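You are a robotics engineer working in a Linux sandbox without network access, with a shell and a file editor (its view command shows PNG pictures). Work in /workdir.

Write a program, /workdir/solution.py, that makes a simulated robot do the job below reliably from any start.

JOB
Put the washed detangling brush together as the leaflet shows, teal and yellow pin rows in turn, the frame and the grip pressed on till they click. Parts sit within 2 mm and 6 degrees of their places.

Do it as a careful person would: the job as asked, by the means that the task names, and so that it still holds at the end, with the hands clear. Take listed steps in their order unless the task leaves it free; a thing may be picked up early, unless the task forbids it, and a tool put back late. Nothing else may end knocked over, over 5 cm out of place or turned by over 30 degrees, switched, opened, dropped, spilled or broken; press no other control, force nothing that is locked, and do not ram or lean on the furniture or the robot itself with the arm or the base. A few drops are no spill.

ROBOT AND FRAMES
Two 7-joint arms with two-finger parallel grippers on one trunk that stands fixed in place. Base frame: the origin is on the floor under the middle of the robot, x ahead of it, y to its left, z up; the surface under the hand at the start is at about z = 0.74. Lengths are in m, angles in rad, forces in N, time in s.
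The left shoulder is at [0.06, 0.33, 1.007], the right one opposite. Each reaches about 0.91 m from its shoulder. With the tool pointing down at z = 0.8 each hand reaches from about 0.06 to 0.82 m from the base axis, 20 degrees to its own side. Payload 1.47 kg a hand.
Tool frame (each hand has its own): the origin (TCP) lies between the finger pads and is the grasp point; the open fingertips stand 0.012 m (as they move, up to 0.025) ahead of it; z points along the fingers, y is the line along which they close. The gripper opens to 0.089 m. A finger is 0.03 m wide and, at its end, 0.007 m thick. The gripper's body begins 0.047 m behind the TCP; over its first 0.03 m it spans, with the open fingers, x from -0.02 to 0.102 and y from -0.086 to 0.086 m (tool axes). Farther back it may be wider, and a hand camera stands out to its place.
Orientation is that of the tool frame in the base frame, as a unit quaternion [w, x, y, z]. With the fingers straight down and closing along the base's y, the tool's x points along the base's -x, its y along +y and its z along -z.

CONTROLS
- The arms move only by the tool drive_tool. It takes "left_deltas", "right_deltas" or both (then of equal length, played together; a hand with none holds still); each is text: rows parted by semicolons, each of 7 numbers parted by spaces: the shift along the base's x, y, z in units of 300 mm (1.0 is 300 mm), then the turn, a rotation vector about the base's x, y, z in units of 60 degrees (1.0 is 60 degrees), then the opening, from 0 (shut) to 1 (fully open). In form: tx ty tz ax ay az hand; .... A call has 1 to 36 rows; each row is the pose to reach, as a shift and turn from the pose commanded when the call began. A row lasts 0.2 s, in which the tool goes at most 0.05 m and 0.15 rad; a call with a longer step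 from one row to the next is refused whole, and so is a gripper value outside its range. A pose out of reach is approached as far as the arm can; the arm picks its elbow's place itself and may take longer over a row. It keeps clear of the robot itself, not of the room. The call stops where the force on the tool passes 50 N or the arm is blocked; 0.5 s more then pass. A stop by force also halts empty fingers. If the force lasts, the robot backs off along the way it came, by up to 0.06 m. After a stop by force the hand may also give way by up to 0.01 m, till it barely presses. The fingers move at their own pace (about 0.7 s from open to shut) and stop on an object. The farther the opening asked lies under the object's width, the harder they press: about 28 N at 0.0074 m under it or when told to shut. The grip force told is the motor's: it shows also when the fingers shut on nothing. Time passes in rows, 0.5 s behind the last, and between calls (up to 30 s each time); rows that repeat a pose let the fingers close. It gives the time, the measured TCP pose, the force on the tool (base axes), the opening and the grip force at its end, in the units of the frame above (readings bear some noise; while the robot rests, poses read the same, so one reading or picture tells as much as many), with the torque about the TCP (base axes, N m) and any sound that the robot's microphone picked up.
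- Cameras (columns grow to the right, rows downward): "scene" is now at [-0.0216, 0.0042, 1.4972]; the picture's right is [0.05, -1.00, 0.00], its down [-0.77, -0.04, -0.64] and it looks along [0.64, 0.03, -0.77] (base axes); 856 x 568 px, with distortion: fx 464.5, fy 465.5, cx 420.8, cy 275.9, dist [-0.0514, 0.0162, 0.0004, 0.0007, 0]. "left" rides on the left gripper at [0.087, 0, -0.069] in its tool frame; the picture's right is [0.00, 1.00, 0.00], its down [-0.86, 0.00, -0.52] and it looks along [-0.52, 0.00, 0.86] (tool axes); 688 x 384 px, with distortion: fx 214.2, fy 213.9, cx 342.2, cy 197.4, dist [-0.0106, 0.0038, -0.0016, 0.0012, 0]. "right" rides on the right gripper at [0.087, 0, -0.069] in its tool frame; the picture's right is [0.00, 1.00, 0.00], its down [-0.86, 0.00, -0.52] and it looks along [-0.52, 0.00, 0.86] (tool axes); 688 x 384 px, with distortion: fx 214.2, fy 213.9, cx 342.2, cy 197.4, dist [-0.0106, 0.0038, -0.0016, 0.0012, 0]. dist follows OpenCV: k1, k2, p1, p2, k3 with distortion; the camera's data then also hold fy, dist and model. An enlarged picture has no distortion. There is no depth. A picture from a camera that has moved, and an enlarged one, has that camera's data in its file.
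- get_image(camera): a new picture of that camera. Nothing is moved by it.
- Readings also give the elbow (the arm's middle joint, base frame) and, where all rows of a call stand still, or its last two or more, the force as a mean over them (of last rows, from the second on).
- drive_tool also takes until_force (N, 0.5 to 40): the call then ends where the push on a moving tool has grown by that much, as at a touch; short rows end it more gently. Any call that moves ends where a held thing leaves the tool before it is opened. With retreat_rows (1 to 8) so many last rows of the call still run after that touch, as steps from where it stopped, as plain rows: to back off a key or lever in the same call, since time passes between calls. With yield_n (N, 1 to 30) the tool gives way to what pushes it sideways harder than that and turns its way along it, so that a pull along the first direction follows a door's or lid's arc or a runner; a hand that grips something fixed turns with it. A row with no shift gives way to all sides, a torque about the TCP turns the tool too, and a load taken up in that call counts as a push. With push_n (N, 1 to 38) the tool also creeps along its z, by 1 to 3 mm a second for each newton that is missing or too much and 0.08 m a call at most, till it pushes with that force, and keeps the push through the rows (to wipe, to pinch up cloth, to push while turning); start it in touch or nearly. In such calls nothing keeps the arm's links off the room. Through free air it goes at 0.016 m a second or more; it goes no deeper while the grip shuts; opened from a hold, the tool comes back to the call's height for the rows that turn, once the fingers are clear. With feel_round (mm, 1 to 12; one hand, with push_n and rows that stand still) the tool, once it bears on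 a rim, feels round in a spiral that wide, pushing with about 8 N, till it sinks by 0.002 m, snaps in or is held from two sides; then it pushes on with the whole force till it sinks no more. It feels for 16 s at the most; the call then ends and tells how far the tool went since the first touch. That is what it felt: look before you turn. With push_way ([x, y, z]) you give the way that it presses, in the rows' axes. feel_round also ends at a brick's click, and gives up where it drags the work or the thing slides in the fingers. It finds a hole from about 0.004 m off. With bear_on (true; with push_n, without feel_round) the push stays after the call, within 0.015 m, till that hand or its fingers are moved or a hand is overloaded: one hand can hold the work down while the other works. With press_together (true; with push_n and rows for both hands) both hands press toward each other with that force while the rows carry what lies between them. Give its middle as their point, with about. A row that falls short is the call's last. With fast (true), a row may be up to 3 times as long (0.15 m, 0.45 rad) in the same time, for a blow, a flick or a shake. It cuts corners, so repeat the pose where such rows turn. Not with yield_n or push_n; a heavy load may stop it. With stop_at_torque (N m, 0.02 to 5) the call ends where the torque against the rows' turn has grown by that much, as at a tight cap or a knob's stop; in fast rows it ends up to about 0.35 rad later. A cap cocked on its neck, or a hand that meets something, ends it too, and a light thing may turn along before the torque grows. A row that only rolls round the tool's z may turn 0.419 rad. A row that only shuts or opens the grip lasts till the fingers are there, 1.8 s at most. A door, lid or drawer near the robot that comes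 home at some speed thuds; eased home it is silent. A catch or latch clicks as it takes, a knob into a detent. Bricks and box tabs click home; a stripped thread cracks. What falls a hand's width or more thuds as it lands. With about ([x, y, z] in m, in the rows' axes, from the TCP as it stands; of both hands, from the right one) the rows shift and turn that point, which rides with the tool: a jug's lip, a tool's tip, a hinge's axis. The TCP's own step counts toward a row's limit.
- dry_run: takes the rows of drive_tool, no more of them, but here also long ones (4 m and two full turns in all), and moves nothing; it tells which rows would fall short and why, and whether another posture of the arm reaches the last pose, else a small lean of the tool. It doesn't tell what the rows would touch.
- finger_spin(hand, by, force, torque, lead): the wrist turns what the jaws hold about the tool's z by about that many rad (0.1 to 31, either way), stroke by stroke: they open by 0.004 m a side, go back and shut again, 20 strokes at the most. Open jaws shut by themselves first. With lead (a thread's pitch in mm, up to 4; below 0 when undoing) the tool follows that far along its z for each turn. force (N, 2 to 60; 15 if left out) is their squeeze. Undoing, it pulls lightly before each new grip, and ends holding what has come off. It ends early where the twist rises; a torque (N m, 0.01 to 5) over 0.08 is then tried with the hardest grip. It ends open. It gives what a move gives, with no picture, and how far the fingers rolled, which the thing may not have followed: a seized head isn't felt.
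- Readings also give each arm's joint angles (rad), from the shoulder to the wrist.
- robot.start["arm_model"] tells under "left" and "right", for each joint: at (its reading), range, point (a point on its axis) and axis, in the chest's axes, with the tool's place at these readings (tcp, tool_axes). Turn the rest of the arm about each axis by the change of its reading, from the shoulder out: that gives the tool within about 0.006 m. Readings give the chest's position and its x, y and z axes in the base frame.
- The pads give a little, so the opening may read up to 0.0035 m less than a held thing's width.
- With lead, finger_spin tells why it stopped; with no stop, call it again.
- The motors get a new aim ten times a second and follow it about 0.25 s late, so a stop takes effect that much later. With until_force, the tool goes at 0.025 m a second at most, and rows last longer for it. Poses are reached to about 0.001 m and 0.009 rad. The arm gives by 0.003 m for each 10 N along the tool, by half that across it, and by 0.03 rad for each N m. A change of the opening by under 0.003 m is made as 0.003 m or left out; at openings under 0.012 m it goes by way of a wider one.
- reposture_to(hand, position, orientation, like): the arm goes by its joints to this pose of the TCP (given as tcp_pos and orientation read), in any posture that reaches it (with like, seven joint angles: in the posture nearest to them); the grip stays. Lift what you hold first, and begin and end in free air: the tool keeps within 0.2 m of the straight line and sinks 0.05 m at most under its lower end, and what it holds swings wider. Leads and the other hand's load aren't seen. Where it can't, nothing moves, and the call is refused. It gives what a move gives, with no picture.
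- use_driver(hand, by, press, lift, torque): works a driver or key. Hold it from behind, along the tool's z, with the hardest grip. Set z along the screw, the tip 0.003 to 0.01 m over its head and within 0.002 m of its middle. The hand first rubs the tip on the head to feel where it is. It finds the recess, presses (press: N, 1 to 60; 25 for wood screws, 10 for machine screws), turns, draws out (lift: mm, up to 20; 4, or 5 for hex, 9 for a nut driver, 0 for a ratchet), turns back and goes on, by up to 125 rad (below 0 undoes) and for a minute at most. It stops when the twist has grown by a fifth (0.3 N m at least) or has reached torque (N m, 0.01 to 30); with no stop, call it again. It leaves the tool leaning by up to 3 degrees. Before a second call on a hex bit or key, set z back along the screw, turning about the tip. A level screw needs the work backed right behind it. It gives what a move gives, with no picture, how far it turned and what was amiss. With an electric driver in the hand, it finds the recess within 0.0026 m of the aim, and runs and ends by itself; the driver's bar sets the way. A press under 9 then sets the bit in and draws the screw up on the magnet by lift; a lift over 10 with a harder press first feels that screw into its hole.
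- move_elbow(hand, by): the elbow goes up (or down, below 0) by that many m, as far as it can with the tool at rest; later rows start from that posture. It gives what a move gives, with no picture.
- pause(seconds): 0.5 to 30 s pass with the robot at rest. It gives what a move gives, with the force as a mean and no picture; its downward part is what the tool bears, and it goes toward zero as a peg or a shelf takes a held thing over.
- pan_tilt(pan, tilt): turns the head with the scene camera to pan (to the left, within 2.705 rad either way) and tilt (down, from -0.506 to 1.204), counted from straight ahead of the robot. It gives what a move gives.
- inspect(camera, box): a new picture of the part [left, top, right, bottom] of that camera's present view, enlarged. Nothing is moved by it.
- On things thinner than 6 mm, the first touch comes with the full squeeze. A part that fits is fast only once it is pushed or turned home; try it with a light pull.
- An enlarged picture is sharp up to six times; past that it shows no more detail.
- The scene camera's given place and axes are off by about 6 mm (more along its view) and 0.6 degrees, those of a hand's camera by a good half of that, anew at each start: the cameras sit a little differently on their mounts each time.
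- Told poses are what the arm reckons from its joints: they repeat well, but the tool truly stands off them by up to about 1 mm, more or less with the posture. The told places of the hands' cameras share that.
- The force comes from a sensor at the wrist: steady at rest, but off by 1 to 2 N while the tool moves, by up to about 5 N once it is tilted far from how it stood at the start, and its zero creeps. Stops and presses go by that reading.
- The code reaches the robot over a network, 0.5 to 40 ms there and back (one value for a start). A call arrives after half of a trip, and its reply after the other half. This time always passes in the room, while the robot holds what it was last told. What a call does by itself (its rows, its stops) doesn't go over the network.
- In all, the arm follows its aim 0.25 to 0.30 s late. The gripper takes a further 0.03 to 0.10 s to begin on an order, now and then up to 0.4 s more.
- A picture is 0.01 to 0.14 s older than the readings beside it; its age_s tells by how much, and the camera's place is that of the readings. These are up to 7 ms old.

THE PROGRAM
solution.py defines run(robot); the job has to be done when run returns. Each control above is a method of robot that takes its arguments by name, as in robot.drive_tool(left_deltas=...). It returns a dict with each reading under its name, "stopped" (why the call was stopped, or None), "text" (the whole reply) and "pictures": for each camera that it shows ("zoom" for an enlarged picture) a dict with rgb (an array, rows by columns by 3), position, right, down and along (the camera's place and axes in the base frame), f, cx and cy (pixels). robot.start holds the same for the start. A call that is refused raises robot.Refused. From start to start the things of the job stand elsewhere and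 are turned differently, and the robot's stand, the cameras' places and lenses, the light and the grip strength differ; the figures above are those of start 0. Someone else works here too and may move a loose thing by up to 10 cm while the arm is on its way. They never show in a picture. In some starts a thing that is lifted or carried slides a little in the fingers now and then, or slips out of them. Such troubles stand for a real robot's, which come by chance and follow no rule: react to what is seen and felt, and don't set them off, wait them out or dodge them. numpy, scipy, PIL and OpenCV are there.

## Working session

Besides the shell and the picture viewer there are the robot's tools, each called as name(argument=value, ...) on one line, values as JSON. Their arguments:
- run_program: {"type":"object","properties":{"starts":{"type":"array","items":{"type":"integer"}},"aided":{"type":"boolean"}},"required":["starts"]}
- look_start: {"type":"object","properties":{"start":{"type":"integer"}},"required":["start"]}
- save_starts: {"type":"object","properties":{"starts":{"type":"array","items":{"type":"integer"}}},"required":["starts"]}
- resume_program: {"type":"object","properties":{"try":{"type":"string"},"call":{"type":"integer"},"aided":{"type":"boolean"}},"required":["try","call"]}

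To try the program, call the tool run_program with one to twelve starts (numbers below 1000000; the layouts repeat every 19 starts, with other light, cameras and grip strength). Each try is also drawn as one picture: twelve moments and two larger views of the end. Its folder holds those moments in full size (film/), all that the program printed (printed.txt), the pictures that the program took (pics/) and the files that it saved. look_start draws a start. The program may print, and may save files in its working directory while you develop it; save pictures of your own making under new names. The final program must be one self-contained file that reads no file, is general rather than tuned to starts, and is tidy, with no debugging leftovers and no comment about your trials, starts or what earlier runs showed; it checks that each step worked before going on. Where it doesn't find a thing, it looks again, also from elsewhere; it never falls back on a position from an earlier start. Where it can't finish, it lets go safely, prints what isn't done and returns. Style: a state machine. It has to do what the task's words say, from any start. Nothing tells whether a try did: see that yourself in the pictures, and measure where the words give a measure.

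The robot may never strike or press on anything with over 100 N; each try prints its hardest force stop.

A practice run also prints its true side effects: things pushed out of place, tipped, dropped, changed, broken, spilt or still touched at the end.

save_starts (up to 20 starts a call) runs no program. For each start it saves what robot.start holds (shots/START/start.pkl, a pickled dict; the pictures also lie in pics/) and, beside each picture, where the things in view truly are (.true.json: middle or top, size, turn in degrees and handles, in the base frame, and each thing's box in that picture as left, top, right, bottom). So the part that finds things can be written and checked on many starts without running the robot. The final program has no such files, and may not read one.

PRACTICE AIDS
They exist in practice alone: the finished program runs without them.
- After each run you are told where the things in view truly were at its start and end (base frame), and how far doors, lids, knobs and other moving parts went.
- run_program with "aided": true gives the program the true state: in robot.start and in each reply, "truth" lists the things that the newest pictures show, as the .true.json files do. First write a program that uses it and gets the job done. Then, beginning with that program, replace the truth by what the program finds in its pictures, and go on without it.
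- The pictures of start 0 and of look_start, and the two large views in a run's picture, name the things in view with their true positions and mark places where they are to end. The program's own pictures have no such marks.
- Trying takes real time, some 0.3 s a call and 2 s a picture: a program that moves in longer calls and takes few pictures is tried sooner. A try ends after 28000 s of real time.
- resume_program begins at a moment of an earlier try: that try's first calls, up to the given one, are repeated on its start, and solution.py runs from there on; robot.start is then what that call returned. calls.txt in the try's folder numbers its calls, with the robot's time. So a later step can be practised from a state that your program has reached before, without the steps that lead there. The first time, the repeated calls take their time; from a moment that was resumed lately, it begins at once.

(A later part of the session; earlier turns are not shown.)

```bash
cd /workdir && cat src/a_shapes.py src/c_hand.py
```

```text
"""Puts the detangling brush together as its leaflet shows.

The back is carried to a free place that both arms reach; then follow the pad,
the teal rows, the yellow rows, the frame and the grip. Each part is measured by
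fitting an edge model to hand-camera pictures: where it lies, in the fingers
above its place, and once more when it has been let go.
"""
from contextlib import suppress
from itertools import product

import cv2
import numpy as np
from scipy.optimize import least_squares
from scipy.spatial.transform import Rotation

MM = 0.001
DEG = np.pi / 180
TABLE = 0.74
BOARD = TABLE + 8 * MM
UP = np.array([0.0, 0.0, 1.0])
inverse = np.linalg.inv
length = np.linalg.norm


# ---------------------------------------------------------------- poses (4 x 4)

def unit(v):
    return v / np.maximum(length(v, axis=-1, keepdims=True), 1e-12)


def shift(x=0.0, y=0.0, z=0.0):
    pose = np.eye(4)
    pose[:3, 3] = x, y, z
    return pose


def turn(x=0.0, y=0.0, z=0.0):
    """The pose that turns by the given rotation vector."""
    pose = np.eye(4)
    pose[:3, :3] = cv2.Rodrigues(np.array([x, y, z], float))[0]
    return pose


def motion(six):
    return shift(*six[:3]) @ turn(*six[3:])


def six_of(pose):
    """Shift and rotation vector of a pose."""
    return np.r_[pose[:3, 3], Rotation.from_matrix(pose[:3, :3]).as_rotvec()]


def apply(pose, points):
    return np.asarray(points) @ pose[:3, :3].T + pose[:3, 3]


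def wrap(angle):
    return (angle + np.pi) % (2 * np.pi) - np.pi


def heading(pose):
    return np.arctan2(pose[1, 0], pose[0, 0])


def lean(pose):
    """The angle between a pose's z and the z of the frame it is given in."""
    return np.arccos(np.clip(pose[2, 2], -1, 1))


def levelled(pose):
    return shift(*pose[:3, 3]) @ turn(z=heading(pose))


HALF_TURN = turn(z=np.pi)
DOWN = turn(y=np.pi)


# ---------------------------------------------------------------- shapes

def ring(size_x, size_y, z, radius=0.0, at=(0, 0), facets=4):
    """A (rounded) rectangle at height z, anticlockwise, in mm."""
    arc = np.arange(facets + 1) / facets if radius else [0]
    points = [(sx * (size_x / 2 - radius) + radius * np.cos(np.pi / 2 * (k + a)),
               sy * (size_y / 2 - radius) + radius * np.sin(np.pi / 2 * (k + a)), z)
              for k, (sx, sy) in enumerate([(1, 1), (-1, 1), (-1, -1), (1, -1)]) for a in arc]
    return np.array(points) + [*at, 0]


def disc(diameter, z, x):
    a = np.arange(6) * np.pi / 3
    return np.c_[x + diameter / 2 * np.cos(a), diameter / 2 * np.sin(a), np.full(6, z)]


def spread_over(triangles, count):
    """So many points spread evenly over the triangles, and the normals there."""
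    a, b, c = triangles.transpose(1, 0, 2)
    normals, k = np.cross(b - a, c - a), np.arange(count) + 0.5
    areas = np.cumsum(length(normals, axis=1))
    i = np.searchsorted(areas, k / count * areas[-1])
    out, side = np.sqrt(k * 0.7549 % 1)[:, None], (k * 0.5698 % 1)[:, None]
    return a[i] + out * (b - a)[i] + out * side * (c - b)[i], unit(normals)[i]


class Shape:
    """Points on a part's edges and on its skin, triangles that hide things, and convex lumps for its outline."""

    def __init__(self):
        self.edges, self.triangles, self.lumps = [], [], []

    def wall(self, rings, before=None, after=None, smooth=False):
        """The wall through the rings; before and after are the normals of the faces at its ends."""
        rings = [r * MM for r in rings]
        normals = []
        for a, b in zip(rings, rings[1:]):
            a2, b2 = np.roll(a, -1, 0), np.roll(b, -1, 0)
            n = unit(np.cross(a2 - b, b2 - a))
            normals.append(n)
            self.triangles += [*np.stack([a, a2, b2], 1), *np.stack([a, b2, b], 1)]
            self.edges += [(*edge, smooth) for edge in zip(a, b, np.roll(n, 1, 0), n)]
        ends = [None if n is None else np.tile(n, (len(rings[0]), 1)) for n in (before, after)]
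        for r, n1, n2 in zip(rings, [ends[0]] + normals, normals + [ends[1]]):
            if n1 is not None and n2 is not None:
                self.edges += [(*edge, False) for edge in zip(r, np.roll(r, -1, 0), n1, n2)]

    def face(self, outline):
        self.triangles += [outline[[0, i, i + 1]] * MM for i in range(1, len(outline) - 1)]

    def lump(self, rings, before=-UP, after=UP, hollow=False, smooth=False):
        self.wall(rings, before, after, smooth)
        self.lumps.append(np.vstack(rings) * MM)
        if not hollow:
            self.face(rings[0][::-1])
            self.face(rings[-1])

    def finish(self, spacing):
        self.triangles = np.array(self.triangles)
        a, b, n1, n2, smooth = map(np.array, zip(*self.edges))
        counts = np.floor(length(b - a, axis=1) / (spacing * MM) + 0.2).astype(int)
        i = np.repeat(np.arange(len(a)), counts)
        along = np.concatenate([(np.arange(c) + 0.5) / c for c in counts if c])
        self.points = a[i] + (b - a)[i] * along[:, None]
        self.directions, self.normals = unit(b - a)[i], (n1[i], n2[i])
        self.sharp = ((n1 * n2).sum(1) < 0.85)[i] & ~smooth[i]
        self.skin, self.skin_normals = spread_over(self.triangles, 500)
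        self.vertices = np.vstack(self.lumps)
        self.middle = (self.vertices.min(0) + self.vertices.max(0)) / 2
        self.size = np.ptp(self.vertices, axis=0)
        return self


SLOT_PITCH = 13
RECESS_X = 113.4


def back_shape():
    s = Shape()
    s.lump([ring(111, 59, 0, 8), ring(112, 60, 15, 8)], hollow=True)
    s.wall([ring(101.4, 51.4, 15), ring(99, 49, 13.8), ring(99, 49, 8)], UP, UP)
    handle = np.array([(56, -16, 0), (155, -11.5, 0), (163.4, -7, 0), (163.4, 7, 0), (155, 11.5, 0), (56, 16, 0)])
    s.lump([handle - np.sign(handle) * (0, 0.5, 0), handle + 14.9 * UP], hollow=True)
    at = (RECESS_X, 0)
    s.wall([ring(72.4, 16.4, 14.9, at=at), ring(70, 14, 13.7, at=at), ring(70, 14, 8, at=at)], UP)
    for k in (-1, 1):
        s.face(ring(102, 4.3, 15, at=(0, k * 27.85)))
        s.face(ring(5.3, 50, 15, at=(k * 53.35, 0)))
        s.face(ring(100, 3.3, 14.9, at=(106, k * 9.85)))
    s.face(ring(21, 29, 14.9, at=(66.5, 0)))
    s.face(ring(10, 17, 14.9, at=(154.6, 0)))
    return s.finish(2.0)


def pad_shape():
    s = Shape()
    s.lump([ring(95.4, 45.4, 0), ring(98, 48, 1.3), ring(98, 48, 11)], hollow=True)
    for k in range(-3, 4):
        at = (k * SLOT_PITCH, 0)
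        s.wall([ring(7.6, 44.7, 11, at=at), ring(5.6, 42.7, 10, at=at), ring(5.6, 42.7, 3, at=at)], UP)
    for k in range(8):
        s.face(ring(5.4, 48, 11, at=((k - 3.5) * SLOT_PITCH, 0)))
    for k in (-1, 1):
        s.face(ring(98, 1.65, 11, at=(0, k * 23.17)))
    return s.finish(2.0)


def row_shape(height):
    s = Shape()
    s.lump([ring(42, 5, 0), ring(42, 5, 8)])
    for at in ((-15.8, 0), (15.8, 0)):
        s.lump([ring(2.6, 4.5, 8, at=at), ring(2.6, 4.5, height - 1.7, at=at), ring(2.2, 2.5, height, at=at)], None)
    for x in 5.2 * np.arange(-2, 3):
        s.lump([disc(3.0, 8, x), disc(2.15, height - 3.2, x)], None, None, smooth=True)
        s.lump([disc(2.8, height - 3.1, x), disc(2.8, height - 0.7, x)], None, smooth=True)
    return s.finish(1.0)


def frame_shape():
    s = Shape()
    s.lump([ring(112, 60, 0, 8), ring(112, 60, 9, 8)], hollow=True)
    s.wall([ring(92.4, 37.7, 9), ring(92.4, 37.7, 5)], UP, -UP)
    for k in (-1, 1):
        s.face(ring(98, 11.1, 9, at=(0, k * 24.4)))
        s.face(ring(9.8, 48, 9, at=(k * 51.1, 0)))
    return s.finish(2.0)


def grip_shape():
    s = Shape()
    s.lump([ring(69, 10.8, 0), ring(69, 13.5, 1.35), ring(69, 13.5, 8)], after=None)
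    s.lump([ring(69, 13.5, 8, 3.6, facets=2), ring(69, 13.5, 13, 3.6, facets=2),
            ring(63.1, 7.6, 16, 2.8, facets=2)], before=None)
    return s.finish(1.0)


def tip_reach(gap):
    """How far the fingertips stand ahead of the TCP at an opening."""
    return np.sqrt(0.055 ** 2 - (gap / 2 - 0.009) ** 2) - 0.030


def fingers_shape(gap):
    """Both fingers with their links, in the tool frame; a narrow gap is too dark to see into."""
    s = Shape()
    tip, inner = tip_reach(gap) / MM, gap / 2 / MM
    for k in (-1, 1):
        for wide, near, far, top, end in ((31, 0, 8, 45, 0), (28, 6, 16, 50, 11), (28, 8, 34, 70, 34)):
            at = (0, k * (inner + (near + far) / 2))
            s.lump([ring(wide, far - near, tip - top, at=at), ring(wide, far - near, tip - end, at=at)])
    if gap < 0.01:
        s.lump([ring(28, 2 * inner + 2, tip - 45), ring(28, 2 * inner + 2, tip - 1)])
    return s.finish(10.0)


class Kind:
    """A kind of part. Its frame lies in the middle of its underside, with x along its length.

    side: the hand that takes it if it can; bite: how far (mm) the fingers reach down its sides;
    depth: how far (mm) it sinks into its place; grasp_x: where (mm) along its length it is taken;
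    rolls: the turns (degrees) about its length at which it may rest.
    """

    def __init__(self, name, shape, colour, side, bite, depth=0.0, grasp_x=0.0, rolls=(0,)):
        self.name, self.shape, self.colour, self.side, self.rolls = name, shape, colour, side, rolls
        self.bite, self.depth, self.grasp_x = bite * MM, depth * MM, grasp_x * MM
        self.height = shape.size[2]

    def middle(self, pose):
        return apply(pose, self.shape.middle)

    def corners(self, pose, margin=0.0):
        signs = np.array([(x, y, z) for x in (-1, 1) for y in (-1, 1) for z in (-1, 1)])
        return apply(pose, self.shape.middle + signs * (self.shape.size / 2 + margin))

    def resting(self, attitude, yaw, xy, support):
        """The pose of this part lying on a level support, with its middle at xy."""
        pose = turn(z=yaw) @ attitude @ shift(*-self.shape.middle)
        return shift(*xy, support - self.corners(pose)[:, 2].min()) @ pose

    def turned_over(self, pose):
        return pose @ shift(*self.shape.middle) @ turn(x=np.pi) @ shift(*-self.shape.middle)


LEFT, RIGHT = 1, -1
BACK = Kind("brush back", back_shape(), "purple", LEFT, 10, grasp_x=28)
PAD = Kind("slotted pad", pad_shape(), None, LEFT, 5.5, 7)
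TEAL_ROW = Kind("teal pin row", row_shape(31), "teal", RIGHT, 12, 8, grasp_x=8, rolls=(0, 90))
YELLOW_ROW = Kind("yellow pin row", row_shape(24), "yellow", RIGHT, 7.8, 8, grasp_x=8, rolls=(0, 90))
FRAME = Kind("frame", frame_shape(), None, LEFT, 7, 4)
GRIP = Kind("handle grip", grip_shape(), "teal", LEFT, 8, 7, rolls=(0, 90, 180))
ROWS = (TEAL_ROW, YELLOW_ROW)
SMALL = (*ROWS, GRIP)


# ---------------------------------------------------------------- hands

OPEN = 0.089
TRAVEL = TABLE + 0.11
REACH = 0.70
FINGER_WIDTH = 0.03
FINGER_STEP = 8 * MM        # this far from its tip a finger gets too thick to go between two rows
BODY = np.array([(-0.02, 0.086, -0.047), (-0.02, -0.086, -0.047), (0.02, 0.086, -0.047), (0.02, -0.086, -0.047),
                 (0.105, 0.035, -0.047), (0.105, -0.035, -0.047), (0.11, 0.035, -0.09), (0.11, -0.035, -0.09),
                 (-0.045, 0.045, -0.15), (-0.045, -0.045, -0.15)])
HEAD = np.array(list(product((-0.07, 0.08), (-0.042, 0.042), (0, 0.03))))      # a box round the brush's head


class Trouble(Exception):
    """A move or a look did not go as it should."""


class OutOfReach(Trouble):
    """A move fell short."""


def tool_yaw(pose):
    """A tool's turn about the vertical; at 0 its camera is on the robot's side."""
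    _, _, z, w = Rotation.from_matrix((pose @ DOWN)[:3, :3]).as_quat()
    return 2 * np.arctan2(z, w)


def raised(pose, by):
    return shift(z=by) @ pose


class Hand:
    """One arm with its gripper and its camera."""

    def __init__(self, robot, sign):
        self.robot, self.sign = robot, sign
        self.side = "left" if sign == LEFT else "right"
        self.shoulder = np.array([0.06, 0.33 * self.sign, 1.007])
        self.home = shift(0.25, 0.6 * self.sign, 1.08) @ turn(z=self.sign * np.pi / 2) @ DOWN
        self.clicked = False
        self.read(robot.start)
        self.aim, self.opening = self.pose, OPEN
        self.lens = robot.get_image(camera=self.side)["pictures"][self.side]
        self.mount = inverse(self.pose) @ camera_pose(self.lens)
        self.correction = np.eye(4)

    def read(self, reply):
        w, x, y, z = reply[self.side + "_orientation"]
        self.pose = shift(*reply[self.side + "_tcp_pos"])
        self.pose[:3, :3] = Rotation.from_quat([x, y, z, w]).as_matrix()
        self.force = np.array(reply[self.side + "_force"])
        self.gap = reply[self.side + "_finger_gap"]
        self.roll = reply[self.side + "_joint angles"][6]
        self.clicked |= any(word in str(reply.get("heard")) for word in ("snap", "click"))

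    def wrist(self, pose):
        """Where the wrist is, seen from the shoulder."""
        return apply(pose, (0, 0, -0.247)) - self.shoulder

    def bearing(self, pose):
        x, y, _ = self.wrist(pose)
        return np.arctan2(y, x)

    def twist(self, pose):
        """About how far a pose turns the last joint from the middle of its range."""
        return wrap(tool_yaw(pose) - self.bearing(pose) - np.pi)

    def strain(self, pose):
        """Grows from 0 as a pose nears the end of the arm's reach, the trunk, or the end of the last joint's range."""
        x, y, _ = wrist = self.wrist(pose)
        cramped = max(0.0, 0.24 - x) + max(0.0, -self.sign * y - 0.42)
        return (max(0.0, length(wrist) - REACH) / 0.005 + cramped / 0.02
                + max(0.0, abs(self.twist(pose)) - 2.3) ** 2 / 0.1)

    def path(self, target, step):
        """Poses from the last aim to the target, turning the way round that the last joint allows."""
        start = self.aim
        yaw = wrap(tool_yaw(target) - tool_yaw(start))
        if abs(yaw) > 0.5:
            now = self.sign * self.roll + wrap(self.twist(start) - self.sign * self.roll)
            wanted = self.twist(target) - now + self.bearing(target) - self.bearing(start)
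            yaw = wanted + wrap(yaw - wanted)
        way, rest = (target - start)[:3, 3], six_of(inverse(turn(z=yaw) @ start) @ target)[3:]
        count = int(max(length(way) / step, (abs(yaw) + length(rest)) / 0.14)) + 1
        return [shift(*start[:3, 3] + way * k) @ turn(z=yaw * k) @ shift(*-start[:3, 3]) @ start @ turn(*rest * k)
                for k in np.arange(1, count + 1) / count]

    def drive(self, poses, **options):
        """Plays the poses; tells why they were stopped, if they were."""
        while poses:
            rows = []
            for pose in poses[:36]:
                rotation = six_of(pose @ inverse(self.aim))[3:]
                if rows and length(rotation) > 2.9:
                    break
                rows.append([*(pose - self.aim)[:3, 3] / 0.3, *rotation / (60 * DEG), self.opening / OPEN])
            text = ";".join(" ".join("%.6f" % value for value in row) for row in rows)
            reply = self.robot.drive_tool(**{self.side + "_deltas": text}, **options)
            self.read(reply)
            self.aim, poses = poses[len(rows) - 1], poses[len(rows):]
            if reply["stopped"]:
                self.aim = self.pose
                return reply["stopped"]
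        return None

    def error(self, target):
        """The distance to a target, with each degree counted as 0.7 mm."""
        six = six_of(inverse(self.pose) @ target)
        return length(six[:3]) + 0.04 * length(six[3:])

    def move(self, target, step=0.04):
        """Goes through free air. What stays off the target shows how far the arm's own aim is from ours."""
        for _ in range(3):
            stop = self.drive(self.path(target, step))
            if stop and not (self.opening and "left the tool" in stop):
                raise Trouble(stop)
            if self.error(target) < 1.5 * MM:
                self.aim = target @ motion(0.25 * six_of(inverse(target) @ self.pose))
                return
            self.aim = self.pose
        if self.error(target) > 3 * MM:
            raise OutOfReach("the %s hand does not get there" % self.side)

    def travel(self, target):
        """Goes to the target by a way that passes above everything on the table."""
        here, there = self.aim[2, 3], target[2, 3]
        if length((target - self.aim)[:2, 3]) > 0.025 or abs(wrap(tool_yaw(target) - tool_yaw(self.aim))) > 0.35:
            if here < TRAVEL - 0.01:
                self.move(raised(self.aim, TRAVEL - here), 0.02)
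            if there < TRAVEL - 0.01:
                self.move(raised(target, TRAVEL - there))
        self.move(target, 0.04 if there > TRAVEL - 0.01 else 0.02)

    @property
    def parked(self):
        return self.error(self.home) < 0.02

    def park(self):
        if not self.parked:
            self.travel(self.home)

    def feel(self, target, force, step=1.5 * MM):
        """Goes to the target until it meets something with that force; tells whether it did."""
        return bool(self.drive(self.path(target, step), until_force=force))

    def set_opening(self, opening):
        if opening != self.opening:
            self.opening = opening
            self.drive([self.aim])

    def viewing(self, point, distance, yaw, pitch=0.0):
        """A pose with the camera looking at a point; yaw and pitch count from the way out from the shoulder."""
        outward = np.arctan2(*(point - self.shoulder)[1::-1])
        tool = turn(z=outward) @ turn(y=-pitch) @ turn(z=yaw) @ DOWN
        return shift(*point - apply(tool @ self.mount, (0, 0, distance))) @ tool

    def fingers(self):
        return fingers_shape(self.gap), self.pose

    def fingertips(self):
        """Points all over the ends of both fingers."""
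        return apply(self.pose, [(x, k * (self.gap / 2 + y), tip_reach(self.gap)) for k in (-1, 1)
                                 for x in np.linspace(-0.014, 0.014, 10) for y in (1.5 * MM, 5.5 * MM)])

    def look(self, points):
        """An enlarged view of the points."""
        box = box_around(self.lens, self.pose @ self.mount @ self.correction, points)
        picture = self.robot.inspect(camera=self.side, box=box)["pictures"]["zoom"]
        return View(picture, self.correction, [self.fingers()])

    def calibrate(self, back):
        """Finds how the camera truly sits, from views of the brush back on the table; returns the back's pose."""
        views = []
        for yaw, distance in ((90, 0.21), (90, 0.145), (180, 0.145), (180, 0.21), (270, 0.21), (270, 0.145)):
            self.travel(self.viewing(apply(back, (0, 0, 0)), distance, yaw * DEG))
            view = self.look(apply(back, HEAD) if views else BACK.corners(back, 0.02))
            if views:
                found = [measure(view, BACK, back, Slack(4, 6, 2, 1.5))]
            else:
                found = detect(view, BACK, back[:3, 3])
            if not found or not found[0].good:
                return None
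            back = found[0].pose
            views.append((view.told, view.to_camera @ back))

        def back_at(x):
            return shift(x[6], x[7], TABLE) @ turn(z=x[8])

        def misfit(x):
            errors = [six_of(inverse(back_at(x)) @ told @ motion(x[:6]) @ seen) / MM
                      * (1, 1, 1 if seen[2, 3] < 0.17 else 0.2, 0.02, 0.02, 0.05) for told, seen in views]
            return np.r_[np.ravel(errors), x[:6] * 30]

        start = np.r_[six_of(self.correction), back[:2, 3], heading(back)]
        result = least_squares(misfit, start, loss="soft_l1", f_scale=0.5, x_scale=0.01)
        if np.abs(result.fun).max() > 1.5:
            return None
        self.correction = motion(result.x[:6])
        return back_at(result.x)


BAR = np.array([0, 0, 4]) * MM, np.array([42, 5, 8]) * MM       # the middle and the size of a row's bar


class Grasp:
    """A way to take a part from above. held: the part's pose in the tool frame; width: what the fingers shut on.

    attitude: how the part lies under the tool; yaw: the tool's, from the part's length; pitch: the tool's lean;
    aside: how far toward its pins a row is taken; room: how far the fingers stand off each side as they come down.
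    """

    def __init__(self, kind, attitude, yaw, pitch=0.0, aside=0.0, room=9 * MM):
        self.attitude, self.pitch, self.room = attitude, pitch, room
        by_ends = abs(np.sin(yaw)) > 0.5
        self.upright = lean(attitude) < 1 * DEG and not by_ends
        core, size = BAR if by_ends and kind in ROWS else (kind.shape.middle * (0, 1, 1), kind.shape.size)
        size = np.abs(attitude[:3, :3]) @ size
        self.width = size[0] if by_ends else size[1]
        corner = FINGER_WIDTH / 2 * abs(np.sin(pitch))
        if self.upright:
            self.bite = kind.bite - corner
        else:
            self.bite = size[2] - corner + 0.5 * MM if kind in ROWS else min(size[2] - corner - 1 * MM, 10 * MM)
        x, y = kind.grasp_x * (1 if kind is BACK else np.cos(yaw)), aside * np.copysign(1, attitude[1, 2])
        tips = shift(x, y, size[2] / 2 - self.bite) @ turn(z=yaw) @ DOWN @ turn(y=pitch)
        self.held = inverse(shift(*core) @ inverse(attitude) @ tips @ shift(z=-tip_reach(self.width)))
        self.firm = self.upright or kind is GRIP or apply(self.held, core)[2] < tip_reach(self.width) - 0.3 * MM
        flat = abs(attitude[2, 1]) > 0.96 or kind is GRIP
        self.passable = by_ends and flat and pitch == 0 and self.held[0, 2] < 0.5 and (kind is GRIP or aside < -6 * MM)

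    @property
    def opening(self):
        return min(self.width + 2 * self.room, OPEN)

    def fills(self, gap):
        """Whether fingers that stop at this gap hold the part."""
        return min(0.75 * self.width, self.width - 3.5 * MM) < gap < self.width + 4 * MM

    def tool(self, part):
        return part @ inverse(self.held)

    def in_the_way(self, part, points):
        """How many of the points the fingers meet as they come down and shut."""
        x, y, z = apply(inverse(self.tool(part)), points).T
        height = tip_reach(self.width) - z
        outer = self.opening / 2 + np.where(height > FINGER_STEP, 16 * MM, 8 * MM)
        return np.count_nonzero((height > 0) & (abs(x) < FINGER_WIDTH / 2 + 1 * MM)
                                & (abs(y) > self.width / 2) & (abs(y) < outer))


def nearest_rest(pose, up=UP):
    """The attitude, rolled by whole quarter turns, that is nearest to a part's."""
    _, y, z = up @ pose[:3, :3]
    return turn(x=round(np.arctan2(y, z) / (np.pi / 2)) * np.pi / 2)


def grasps(kind, pose):
    """The ways to take a part that lies like this."""
    rest, as_it_lies = nearest_rest(pose), inverse(levelled(pose)) @ pose
    ways = []
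    if kind not in ROWS or lean(as_it_lies @ inverse(rest)) < 22 * DEG:
        ways += [(rest, yaw, 0) for yaw in (0, 180)]
    if kind is GRIP and lean(rest) > 1 * DEG:
        ways += [(rest, yaw, 0) for yaw in (90, 270)]
    if kind in ROWS:
        ways += [(as_it_lies, yaw, aside) for yaw in (90, 270) for aside in (-10, -7, -3, 1, 5, 9, 13)]
    options = [Grasp(kind, attitude, yaw * DEG, pitch * DEG, aside * MM, room * MM) for attitude, yaw, aside in ways
               for pitch in range(-24, 25, 6) for room in ((9, 4, 1.5) if kind in ROWS else (9,))]
    return [grasp for grasp in options if grasp.firm]
```

```bash
cd /workdir && cat src/b_vision.py
```

```text
# ---------------------------------------------------------------- pictures

def disc_kernel(radius):
    size = 2 * max(1, int(round(radius))) + 1
    return cv2.getStructuringElement(cv2.MORPH_ELLIPSE, (size, size))


def camera_pose(picture):
    u, _, v = np.linalg.svd(np.array([picture["right"], picture["down"], picture["along"]]).T)
    pose = shift(*picture["position"])
    pose[:3, :3] = u @ v
    return pose


def box_around(picture, pose, points):
    """The part of a camera's view that holds the points."""
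    local = apply(inverse(pose), points)
    u = local[:, :2] / np.maximum(local[:, 2:], 0.02) * picture["f"] + [picture["cx"], picture["cy"]]
    size = np.array(picture["rgb"].shape[1::-1])
    low = np.clip(u.min(0) - 2, 0, size - 40)
    high = np.clip(u.max(0) + 2, low + 40, size)
    return [int(v) for v in (*low, *high)]


GREY = (0.0, 0.11, -0.1)


def is_neutral(tones):
    """Tones are the logarithms of green, of red over green and of blue over green."""
    return (np.abs(tones - GREY)[..., 1:] < 0.2).all(-1)


def grown(strong, weak):
    """A colour's mask with the paler parts that touch it, as under glare."""
    _, labels = cv2.connectedComponents((strong | weak).view(np.uint8))
    return np.isin(labels, np.unique(labels[strong]))


class View:
    """An enlarged picture. Things in it are pairs of a shape and its pose in the base frame."""

    def __init__(self, picture, correction=np.eye(4), fingers=()):
        self.told = camera_pose(picture)
        self.pose = self.told @ correction
        self.to_camera = inverse(self.pose)
        self.f, self.centre = picture["f"], np.array([picture["cx"], picture["cy"]])
        self.fingers = list(fingers)
        self.image = cv2.GaussianBlur(picture["rgb"].astype(np.float32), (0, 0), 0.8)
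        self.size = np.array(self.image.shape[1::-1])
        red, green, blue = np.log(self.image + 4).transpose(2, 0, 1)
        red, blue, lit = red - green, blue - green, self.image.max(2) > 22
        self.tones = np.stack([green, red, blue], -1)
        neutral = is_neutral(self.tones) & (green > np.median(green))
        _, grey_red, grey_blue = np.median(self.tones[neutral], 0) if neutral.mean() > 0.02 else GREY
        coarse = np.clip(self.tones[::4, ::4] * 60 + 128, 0, 255).astype(np.uint8)
        self.around = (cv2.resize(cv2.medianBlur(coarse, 21), tuple(self.size)) - 128.0) / 60
        self.masks = {"purple": grown(lit & (blue > 0.2) & (red > 0.15), (blue > grey_blue + 0.13) & (red > grey_red)),
                      "teal": grown(lit & (red < -0.3) & (blue > -0.5), lit & (red < grey_red - 0.25)),
                      "yellow": grown(lit & (blue < -1.05), lit & (blue < np.minimum(2.2 * self.around[..., 2], -0.4) - 0.2))}
        self.gates = {name: cv2.dilate(mask.astype(np.float32), disc_kernel(2)) for name, mask in self.masks.items()}

    def project(self, local):
        return local[..., :2] / np.maximum(local[..., 2:], 0.01) * self.f + self.centre

    def pixels(self, points):
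        return self.project(apply(self.to_camera, points))

    def point(self, pixel, z):
        ray = self.pose[:3, :3] @ np.r_[(pixel - self.centre) / self.f, 1]
        return self.pose[:3, 3] + ray * (z - self.pose[2, 3]) / min(ray[2], -0.05)

    def moved_along_sight(self, point, rise):
        """The shift that changes a point's height but not its place in the picture."""
        return shift(*self.point(self.pixels(point), point[2] + rise) - point)

    def scale(self, point):
        """Pixels to the metre at a point."""
        return self.f / max(apply(self.to_camera, point)[2], 0.03)

    def paint(self, things, origin=(0, 0), size=None):
        """The outlines of things, as a mask of the picture or of a window in it."""
        canvas = np.zeros(tuple((self.size if size is None else size)[::-1]), np.uint8)
        for shape, pose in things:
            local = self.to_camera @ pose
            for lump in shape.lumps:
                u = np.clip(self.project(apply(local, lump)) - origin, -9000, 9000)
                cv2.fillConvexPoly(canvas, cv2.convexHull((u * 16).astype(np.int32)), 1, shift=4)
        return canvas.view(bool)

    def hidden(self, local, things):
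        """Which of the points (camera frame) lie behind one of the things."""
        result = np.zeros(len(local), bool)
        nearer = local * (1 - 0.4 * MM / length(local, axis=1))[:, None]
        for shape, pose in things:
            a, b, c = apply(self.to_camera @ pose, shape.triangles).transpose(1, 0, 2)
            normal = np.cross(b - a, c - a)
            offset = (normal * a).sum(1)
            a, b, c, normal, offset = (v[offset < 0] for v in (a, b, c, normal, offset))
            behind = nearer @ normal.T < offset
            for p, q in ((a, b), (b, c), (c, a)):
                behind &= nearer @ np.cross(p, q).T <= 0
            result |= behind.any(1)
        return result

    def edge_points(self, shape, pose, others):
        """The numbers of those edge points of a shape that the picture should show."""
        to_camera = self.to_camera @ pose
        local = apply(to_camera, shape.points)
        first, second = (((n @ to_camera[:3, :3].T) * unit(local)).sum(1) < -0.02 for n in shape.normals)
        u = self.project(local)
        inside = (u > 4).all(1) & (u < self.size - 5).all(1)
        shown = np.flatnonzero(inside & ((first != second) | (first & second & shape.sharp)))
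        return shown[~self.hidden(local[shown], [(shape, pose), *others, *self.fingers])]

    def steps_across(self, u, normals, span, colour):
        """Places and strengths of the changes in colour along short lines through the pixels u."""
        across, along = np.arange(-span - 2.0, span + 3), np.arange(-2.0, 3)
        line = u[:, None] + across[None, :, None] * normals[:, None]
        grid = line[:, :, None] + along[:, None] * (normals @ [[0, 1], [-1, 0]])[:, None, None]
        grid = grid.reshape(len(u), -1, 2).astype(np.float32)
        colours = cv2.remap(self.image, grid, None, cv2.INTER_LINEAR, borderMode=cv2.BORDER_REPLICATE)
        colours = colours.reshape(len(u), len(across), len(along), 3).mean(2)
        slope = length(colours[:, 2:] - colours[:, :-2], axis=2)
        before, here, after = slope[:, :-2], slope[:, 1:-1], slope[:, 2:]
        peak = (here > before) & (here >= after)
        places = across[2:-2] + peak * 0.5 * (before - after) / np.minimum(before - 2 * here + after, -1e-6)
        noise = 3 * np.percentile(slope, 25) + 0.5
        strength = peak * np.maximum(here - noise, 0)
        strength = strength / (strength + noise)
        if colour:
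            strength *= cv2.remap(self.gates[colour], line[:, 2:-2].astype(np.float32), None, cv2.INTER_LINEAR)
        return places, strength

    def evidence(self, kind, pose, others, width):
        """What the picture shows within about so many mm of a part's edges, if enough of them are in view.

        For each edge point: how it moves with the part, and the steps in colour near it; and the width in pixels.
        """
        shape, to_camera = kind.shape, self.to_camera @ pose
        shown = self.edge_points(shape, pose, others)
        if len(shown) < 25:
            return None
        local = apply(to_camera, shape.points[shown])
        u = self.project(local)
        ahead = self.project(local + 1e-4 * shape.directions[shown] @ to_camera[:3, :3].T)
        normals = unit(ahead - u) @ [[0, 1], [-1, 0]]
        sigma = max(0.7, width * MM * self.scale(kind.middle(pose)))
        pull = np.c_[normals * self.f, -(normals * (u - self.centre)).sum(1)] / local[:, 2:] @ to_camera[:3, :3]
        jacobian = np.c_[pull, np.cross(shape.points[shown] - shape.middle, pull)]
        return jacobian, *self.steps_across(u, normals, int(3 * sigma) + 4, kind.colour), sigma


class Sighting:
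    """A part fitted to a view. support: the share of its edges found; cover: of its outline in its colour."""

    def __init__(self, view, kind, pose, support=0.0, cover=0.0):
        self.view, self.kind, self.pose, self.support, self.cover = view, kind, pose, support, cover

    @property
    def score(self):
        return self.support * self.cover

    @property
    def likely(self):
        return self.support > (0.25 if self.kind.colour else 0.5) and self.cover > 0.75

    @property
    def good(self):
        return self.support > (0.45 if self.kind.colour else 0.5) and self.cover > 0.5


class Slack:
    """How far a part may be from a guess: in mm along and across an axis, in degrees about it and off it."""

    def __init__(self, along, across, about, off, axis=UP):
        self.along, self.across, self.about, self.off, self.axis = along, across, about, off, axis

    def spread(self, pose):
        """The same, for the part's own three shifts and three turns."""
        share = (self.axis @ pose[:3, :3]) ** 2
        return np.r_[MM * (self.along * share + self.across * (1 - share)),
                     DEG * (self.about * share + self.off * (1 - share))]


def fit(views, kind, guess, slack, others=(), blur=2.0, start=np.zeros(6)):
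    """Fits a part's edges to a view or to several. others may hide it; blur: how far (mm) they are sought at first."""
    views, spread, to_middle = np.atleast_1d(views), slack.spread(guess), shift(*kind.shape.middle)
    offset, found = start, []
    pose = guess @ to_middle @ motion(offset) @ inverse(to_middle)
    for width in [w for w in (4, 3, 2, 1.4, 1.0, 0.7, 0.5, 0.35, 0.25, 0.18) if w <= blur]:
        evidence = [view.evidence(kind, pose, others, width) for view in views]
        if None in evidence:
            return Sighting(views[0], kind, guess)
        step = np.zeros(6)
        for _ in range(10):
            matrix, vector, found = np.diag(spread ** -2), -offset / spread ** 2, []
            for jacobian, places, strength, sigma in evidence:
                weights = strength * np.exp(-0.5 * ((places - (jacobian @ step)[:, None]) / sigma) ** 2)
                total = weights.sum(1)
                aims = (weights * places).sum(1) / np.maximum(total, 1e-9)
                trust = total / (total + 0.15) / sigma ** 2 * min(1.0, 12 / width / len(total))
                matrix, vector = matrix + jacobian.T @ (jacobian * trust[:, None]), vector + jacobian.T @ (trust * aims)
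                found.append(np.minimum(total / 0.3, 1).mean())
            step = np.linalg.solve(matrix, vector)
        offset = offset + step
        pose = guess @ to_middle @ motion(offset) @ inverse(to_middle)
    cover = np.mean([colour_cover(view, kind, pose, others) for view in views])
    return Sighting(views[0], kind, pose, np.mean(found), cover)


def colour_cover(view, kind, pose, others):
    """The share of what should show of a coloured part that has its colour."""
    if not kind.colour:
        return 1.0
    to_camera = view.to_camera @ pose
    local = apply(to_camera, kind.shape.skin)
    facing = -((kind.shape.skin_normals @ to_camera[:3, :3].T) * unit(local)).sum(1)
    u = view.project(local).round().astype(int)
    shown = np.flatnonzero((facing > 0.1) & (u >= 0).all(1) & (u < view.size).all(1))
    shown = shown[~view.hidden(local[shown], [(kind.shape, pose), *others, *view.fingers])]
    if len(shown) < 10:
        return 0.0
    return np.average(view.gates[kind.colour][u[shown, 1], u[shown, 0]], weights=facing[shown])


def best_of(sightings):
    return max(sightings, key=lambda s: s.score)


def measure(view, kind, guess, slack, others=()):
    """The best of several fits that start from different sides of the guess."""
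    spread = slack.spread(guess)
    loose = np.flatnonzero(spread > np.repeat([1.6 * MM, 3.5 * DEG], 3))
    starts = [np.zeros(6)] + [k * spread * np.eye(6)[i] for i in loose for k in (-1, 1)]
    best = best_of([fit(view, kind, guess, slack, others, 0.7)]
                   + [fit(view, kind, guess, slack, others, 2.0, start) for start in starts])
    if kind is PAD:
        slot_off = best_of(fit(view, kind, best.pose @ shift(k * SLOT_PITCH * MM), slack, others, 1.0) for k in (-1, 1))
        if slot_off.score > best.score + 0.02:
            return slot_off
    return best


# ---------------------------------------------------------------- finding parts

def blobs(view, mask, join):
    """The separate patches of a mask, as arrays of pixels."""
    joined = cv2.dilate(mask.astype(np.uint8), disc_kernel(join))
    count, labels = cv2.connectedComponents(joined)
    patches = [np.argwhere(mask & (labels == i))[:, ::-1] for i in range(1, count)]
    return [patch for patch in patches if len(patch) > 5]


def covered(view, known):
    """The pixels in which no loose part is looked for: those of the fingers and of the known upper parts."""
    things = [thing for thing in known if thing[0] not in (BACK.shape, PAD.shape)]
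    margin = view.scale(view.point(view.size / 2, BOARD)) * MM
    return cv2.dilate(view.paint([*things, *view.fingers]).view(np.uint8), disc_kernel(margin)).view(bool)


class Patch:
    """A patch of a part's colour, to be matched with the part's outline. carried: things on the part, in its frame."""

    def __init__(self, view, kind, pixels, blocked, carried):
        self.view, self.kind, self.carried = view, kind, carried
        self.support = TABLE if kind is BACK else BOARD
        self.place = view.point(pixels.mean(0), self.support + kind.height / 2)
        extent = length(kind.shape.size) * view.scale(self.place)
        self.plausible = 0.3 * extent < length(np.ptp(pixels, axis=0)) < 1.6 * extent
        self.low = low = np.maximum(pixels.mean(0) - 0.8 * extent, 0).astype(int)
        self.high = high = np.minimum(pixels.mean(0) + 0.8 * extent, view.size).astype(int)
        mask = np.zeros(blocked.shape, bool)
        mask[pixels[:, 1], pixels[:, 0]] = True
        window = np.s_[low[1]:high[1], low[0]:high[0]]
        self.mask, self.free, self.spread = mask[window], ~blocked[window], pixels.var(0).sum()

    def match(self, attitude, yaw, any_level):
        """How well the outline of the part turned like this can be laid over the patch, and the pose for that."""
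        view, kind, size = self.view, self.kind, self.high - self.low
        pose, overlap = kind.resting(attitude, yaw, self.place[:2], self.support), 0.0
        for _ in range(3 if any_level else 2):
            drawn = view.paint([(kind.shape, pose)], self.low, size) & self.free
            if self.carried:
                drawn &= ~view.paint([(shape, pose @ on) for shape, on in self.carried], self.low, size)
            m = cv2.moments(drawn.view(np.uint8), True)
            if m["m00"] < 5:
                break
            overlap = np.count_nonzero(drawn & self.mask) / np.count_nonzero(drawn | self.mask)
            middle = kind.middle(pose)
            seen_at = self.low + np.array([m["m10"], m["m01"]]) / m["m00"]
            way = view.point(view.pixels(self.place), middle[2]) - view.point(seen_at, middle[2])
            if any_level:
                too_large = np.sqrt((m["mu20"] + m["mu02"]) / m["m00"] / self.spread)
                way += (middle + way - view.pose[:3, 3]) * np.clip(too_large - 1, -0.15, 0.15)
            pose = shift(*way) @ pose
        return overlap, yaw, pose

    def poses(self, attitudes, any_level=False):
        """The poses that match best, the best first; none where the patch is nothing like the part."""
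        options = []
        for attitude in attitudes:
            rough = [self.match(attitude, yaw * DEG, any_level) for yaw in range(0, 360, 12)]
            _, yaw, _ = max(rough, key=lambda m: m[0])
            fine = [self.match(attitude, yaw + more * DEG, any_level) for more in range(-6, 7, 2)]
            options.append(max(fine, key=lambda m: m[0]))
        options.sort(key=lambda m: -m[0])
        return [pose for overlap, _, pose in options if options[0][0] > 0.4 and overlap > 0.8 * options[0][0]]


class Plan:
    """A view redrawn as seen from straight above; rows run along x, columns along y."""

    def __init__(self, view, low, high, z, cell):
        self.low, self.cell = np.array(low), cell
        x, y = np.meshgrid(*(np.arange(a, b, cell) for a, b in zip(low, high)), indexing="ij")
        self.places = np.stack([x, y], -1)
        self.grid = view.pixels(np.stack([x, y, np.full_like(x, z)], -1)).astype(np.float32)
        self.tones = cv2.remap(view.tones, self.grid, None, cv2.INTER_LINEAR, borderMode=cv2.BORDER_REPLICATE)
        self.seen = self.of(~view.paint(view.fingers))

    def of(self, mask):
        return cv2.remap(mask.view(np.uint8), self.grid, None, cv2.INTER_NEAREST).view(bool)

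    def cells(self, places):
        index = np.round((np.asarray(places)[..., :2] - self.low) / self.cell).astype(int)
        index = np.clip(index, 0, np.array(self.seen.shape) - 1)
        return index[..., 0], index[..., 1]

    def matches(self, features, template, apart):
        """The three best places (score, xy, yaw) of a template, a function of the part's own x and y in mm."""
        reach = int(0.07 / self.cell)
        x, y = np.mgrid[-reach:reach + 1, -reach:reach + 1] * self.cell / MM
        best, yaws = np.full(self.seen.shape, -1.0), np.zeros(self.seen.shape)
        for yaw in np.arange(0, 180, 4) * DEG:
            kernel = template(x * np.cos(yaw) + y * np.sin(yaw), y * np.cos(yaw) - x * np.sin(yaw)).astype(np.float32)
            kernel = np.where(kernel > 0, kernel / kernel[kernel > 0].sum(), kernel / -kernel[kernel < 0].sum())
            for feature in features:
                score = cv2.filter2D((feature * self.seen).astype(np.float32), -1, kernel)
                yaws[score > best] = yaw
                best = np.maximum(best, score)
        found = []
        for _ in range(3):
            i = np.unravel_index(best.argmax(), best.shape)
            found.append((best[i], self.places[i], yaws[i]))
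            best[length(self.places - self.places[i], axis=-1) < apart] = -1
        return found


def pad_template(x, y):
    slot = (np.abs(x - SLOT_PITCH * np.round(x / SLOT_PITCH)) < 3.1) & (np.abs(x) < 45) & (np.abs(y) < 21.5)
    return ((np.abs(x) < 49) & (np.abs(y) < 24)) - 2.0 * slot


def frame_template(x, y):
    outside, inside = np.maximum(np.abs(x) - 56, np.abs(y) - 30), np.maximum(np.abs(x) - 46, np.abs(y) - 19)
    return 2.0 * ((outside < 0) & (inside > 0)) - ((outside < 8) & (inside > -8))


def pattern_guesses(view, kind, low, high, cell, apart):
    """Poses of the pad, by its stripes, or of the frame, a grey ring on wood or on the lighter table."""
    support = BOARD if kind is PAD else BOARD + 7 * MM
    plan = Plan(view, low, high, support + kind.height, cell)
    light = plan.tones[..., 0]
    neutral = is_neutral(plan.tones)
    if kind is PAD:
        stripes = np.clip((light - cv2.GaussianBlur(light, (0, 0), 5 * MM / cell)) / 0.3, -0.5, 0.5)
        found = plan.matches([stripes], pad_template, apart)
    else:
        darker = cv2.morphologyEx(light, cv2.MORPH_CLOSE, disc_kernel(14 * MM / cell)) - light > 0.18
        found = plan.matches([neutral, neutral & darker], frame_template, apart)
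    return [(score, [kind.resting(np.eye(4), yaw, xy, support)]) for score, xy, yaw in found if score > 0.1]


def variants(view, kind, pose):
    """Other poses that a view may take for this one: turned over, at another level, or resting on an edge."""
    poses = [pose, kind.turned_over(pose)] if kind is GRIP else [pose]
    levels = [view.moved_along_sight(kind.middle(pose), z * MM) for z in ((-6, 6) if kind is BACK else (-8, 10))]
    poses += [level @ p for p in poses for level in levels]
    if not kind.colour:
        for tilt in ((9, 0), (-9, 0), (0, 8), (0, -8)):
            poses.append(pose @ shift(z=kind.height) @ turn(*np.multiply(tilt, DEG)) @ shift(z=-kind.height))
    return poses


def leaning(view, kind, pose):
    """Poses of a flat part that lies higher up and askew, where a view shows it about like this one."""
    tilts = [(0, 0), (20, 0), (-20, 0), (0, 16), (0, -16)]
    return [view.moved_along_sight(kind.middle(pose), rise * MM) @ pose @ shift(z=kind.height)
            @ turn(*np.multiply(tilt, DEG)) @ shift(z=-kind.height) for rise in (0, 12, 24) for tilt in tilts]


def spots(view, kind, known, low, high, cell):
    """Places between low and high where a view may show a part of this kind, the likeliest first."""
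    if kind.colour:
        _, red, blue = view.tones.transpose(2, 0, 1)
        _, red_around, blue_around = view.around.transpose(2, 0, 1)
        diluted = {"teal": (red < np.minimum(red_around - 0.22, 0.03)) & (blue > -0.6),
                   "yellow": blue < np.minimum(blue_around - 0.25, -0.7), "purple": False}[kind.colour]
        mask = (view.masks[kind.colour] | diluted) & (view.image.max(2) > 22) & ~covered(view, known)
        rated = []
        for patch in blobs(view, mask, 2):
            place = view.point(patch.mean(0), BOARD + kind.height / 2)
            outline = np.array([view.point(u, place[2])[:2] for u in cv2.convexHull(patch.astype(np.int32))[:, 0]])
            extent = max(cv2.minAreaRect(outline.astype(np.float32))[1]) / length(kind.shape.size)
            if 0.3 < extent < 1.8:
                rated.append((abs(np.log(extent)) + 2 * max(0, -kind.side * place[1]), place))
        places = [place for _, place in sorted(rated, key=lambda r: r[0])]
    else:
        places = [poses[0][:3, 3] for _, poses in pattern_guesses(view, kind, low, high, cell, 0.05)]
    return [p for p in places if (p[:2] > low).all() and (p[:2] < high).all()]


def patches(view, kind, known, carried=()):
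    """The patches of a part's colour that are about its size."""
    blocked = covered(view, known)
    join = view.scale(view.point(view.size / 2, BOARD)) * (4 if kind is BACK else 2.5) * MM
    found = [Patch(view, kind, pixels, blocked, carried) for pixels in blobs(view, view.masks[kind.colour] & ~blocked, join)]
    return [patch for patch in found if patch.plausible]


def detect(view, kind, near, known=(), carried=(), fallen=False):
    """All parts of a kind that a hand's view shows at rest. fallen: whether a flat one may lie askew on something."""
    if kind.colour:
        guesses = [patch.poses([turn(x=roll * DEG) for roll in kind.rolls]) for patch in patches(view, kind, known, carried)]
    else:
        guesses = [poses for _, poses in pattern_guesses(view, kind, near[:2] - 0.12, near[:2] + 0.12, 1.25 * MM, 0.008)]
    sightings = []
    for poses in filter(None, guesses):
        others = [*known, *[(shape, poses[0] @ on) for shape, on in carried]]
        level = [variant for pose in poses for variant in variants(view, kind, pose)]
        rough = best_of(fit(view, kind, pose, Slack(1.5, 8, 6, 1), others) for pose in level)
        best = measure(view, kind, rough.pose, Slack(3, 5, 3, 2), others)
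        if fallen and not kind.colour and best.score < 0.7:
            rough = best_of(fit(view, kind, pose, Slack(6, 6, 8, 8), others, 3.0) for pose in leaning(view, kind, poses[0]))
            askew = measure(view, kind, rough.pose, Slack(3, 3, 3, 4), others)
            best = askew if askew.score > best.score + 0.06 else best
        sightings.append(best)
    sightings = sorted((s for s in sightings if s.likely), key=lambda s: -s.score)
    return sightings if kind in ROWS else sightings[:1]


def triangulate(view, second, kind, pose, known):
    """The pose, moved along the first view's line of sight to where the second view has the part's colour."""
    rises = np.arange(TABLE, TABLE + 0.06, 1 * MM) - kind.middle(pose)[2]
    poses = [view.moved_along_sight(kind.middle(pose), rise) @ pose for rise in rises]
    coloured = np.where(covered(second, known), 0.3, second.masks[kind.colour]).astype(np.float32)
    u = np.array([second.pixels(apply(p, kind.shape.points[::5])) for p in poses], np.float32)
    return poses[cv2.remap(cv2.GaussianBlur(coloured, (0, 0), 3), u, None, cv2.INTER_LINEAR).mean(1).argmax()]


def examine(views, kind, near, known):
    """The small coloured part nearest to a place, however it lies, from two views."""
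    attitudes = [turn(y=slope * DEG) @ turn(x=roll * DEG)
                 for roll in range(0, max(kind.rolls) + 31, 15) for slope in (0, -15, 15)]
    guesses = []
    for view, second in (views, views[::-1]):
        for patch in sorted(patches(view, kind, known), key=lambda patch: length((patch.place - near)[:2]))[:1]:
            guesses += [triangulate(view, second, kind, pose, known) for pose in patch.poses(attitudes, True)[:8]]
    if not guesses:
        return []
    rough = best_of(fit(views, kind, pose, Slack(3, 3, 10, 10), known, 3.0) for pose in guesses)
    poses = [rough.pose, kind.turned_over(rough.pose)] if kind is GRIP else [rough.pose]
    best = best_of(measure(views, kind, pose, Slack(1.5, 1.5, 5, 6), known) for pose in poses)
    return [best] if best.likely else []


def bumps(view, kind, pose):
    """Points round a part where a view shows the edges of other things, such as the rails on the boards."""
    middle, floor = kind.middle(pose), kind.corners(pose)[:, 2].min()
    plan = Plan(view, middle[:2] - 0.06, middle[:2] + 0.06, floor + 4 * MM, 1 * MM)
    own = cv2.dilate(plan.of(view.paint([(kind.shape, pose)])).view(np.uint8), disc_kernel(3)).view(bool)
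    edges = length(np.gradient(cv2.GaussianBlur(plan.tones[..., 0], (0, 0), 0.7)), axis=0) > 0.045
    places = plan.places[edges & plan.seen & ~own]
    return np.c_[places, np.full(len(places), floor + 3 * MM)]


class Survey:
    """What the head camera shows of the table: where parts may lie, free places, and how far back it is clear."""

    LOW, HIGH, CELL = (0.15, -0.6), (1.0, 0.85), 2 * MM

    def __init__(self, view):
        self.view = view
        self.plan = plan = Plan(view, self.LOW, self.HIGH, TABLE, self.CELL)
        light = cv2.GaussianBlur(plan.tones[..., 0], (0, 0), 1)
        marks = cv2.morphologyEx(light, cv2.MORPH_BLACKHAT, disc_kernel(4)) > 0.11
        neutral = is_neutral(cv2.GaussianBlur(plan.tones, (0, 0), 1)) & plan.seen
        bare = neutral & ~marks & (light > np.median(light[neutral]) - 0.8)
        self.clearance = cv2.distanceTransform(np.pad(bare, 1).view(np.uint8), cv2.DIST_L2, 5)[1:-1, 1:-1] * self.CELL
        wood = (plan.tones[..., 2] < np.median(plan.tones[..., 2][neutral]) - 0.25) & (plan.tones[..., 1] > 0)
        count, labels = cv2.connectedComponents(cv2.morphologyEx(wood.view(np.uint8), cv2.MORPH_OPEN, disc_kernel(5)))
        patches = [plan.places[labels == i].astype(np.float32) for i in range(1, count)]
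        boards = [p for p in patches if all(0.2 < side < 0.4 for side in cv2.minAreaRect(p)[1])]
        self.far = max((board[:, 0].max() for board in boards), default=0.85)

    def overreach(self, points):
        """How far any of the points reaches behind the parts boards, where the leaflet leans."""
        return max(0.0, (points[:, 0] - self.far - 0.2 * np.maximum(points[:, 2] - TABLE, 0)).max())

    def spots(self, kind, known):
        return spots(self.view, kind, known, self.LOW, (self.far + 0.03, self.HIGH[1]), self.CELL)

    def free_place(self, wish, offsets, room, avoid=()):
        """The place nearest the wish with bare table round each offset, clear of the points to avoid."""
        places = self.plan.places[::4, ::4].reshape(-1, 2)
        clear = np.min([self.clearance[self.plan.cells(places + offset)] for offset in offsets], axis=0)
        for point in avoid:
            clear = np.minimum(clear, length(places - point[:2], axis=1) - 0.04)
        return places[np.argmin(length(places - wish, axis=1) + 20 * np.maximum(room - clear, 0))]
```

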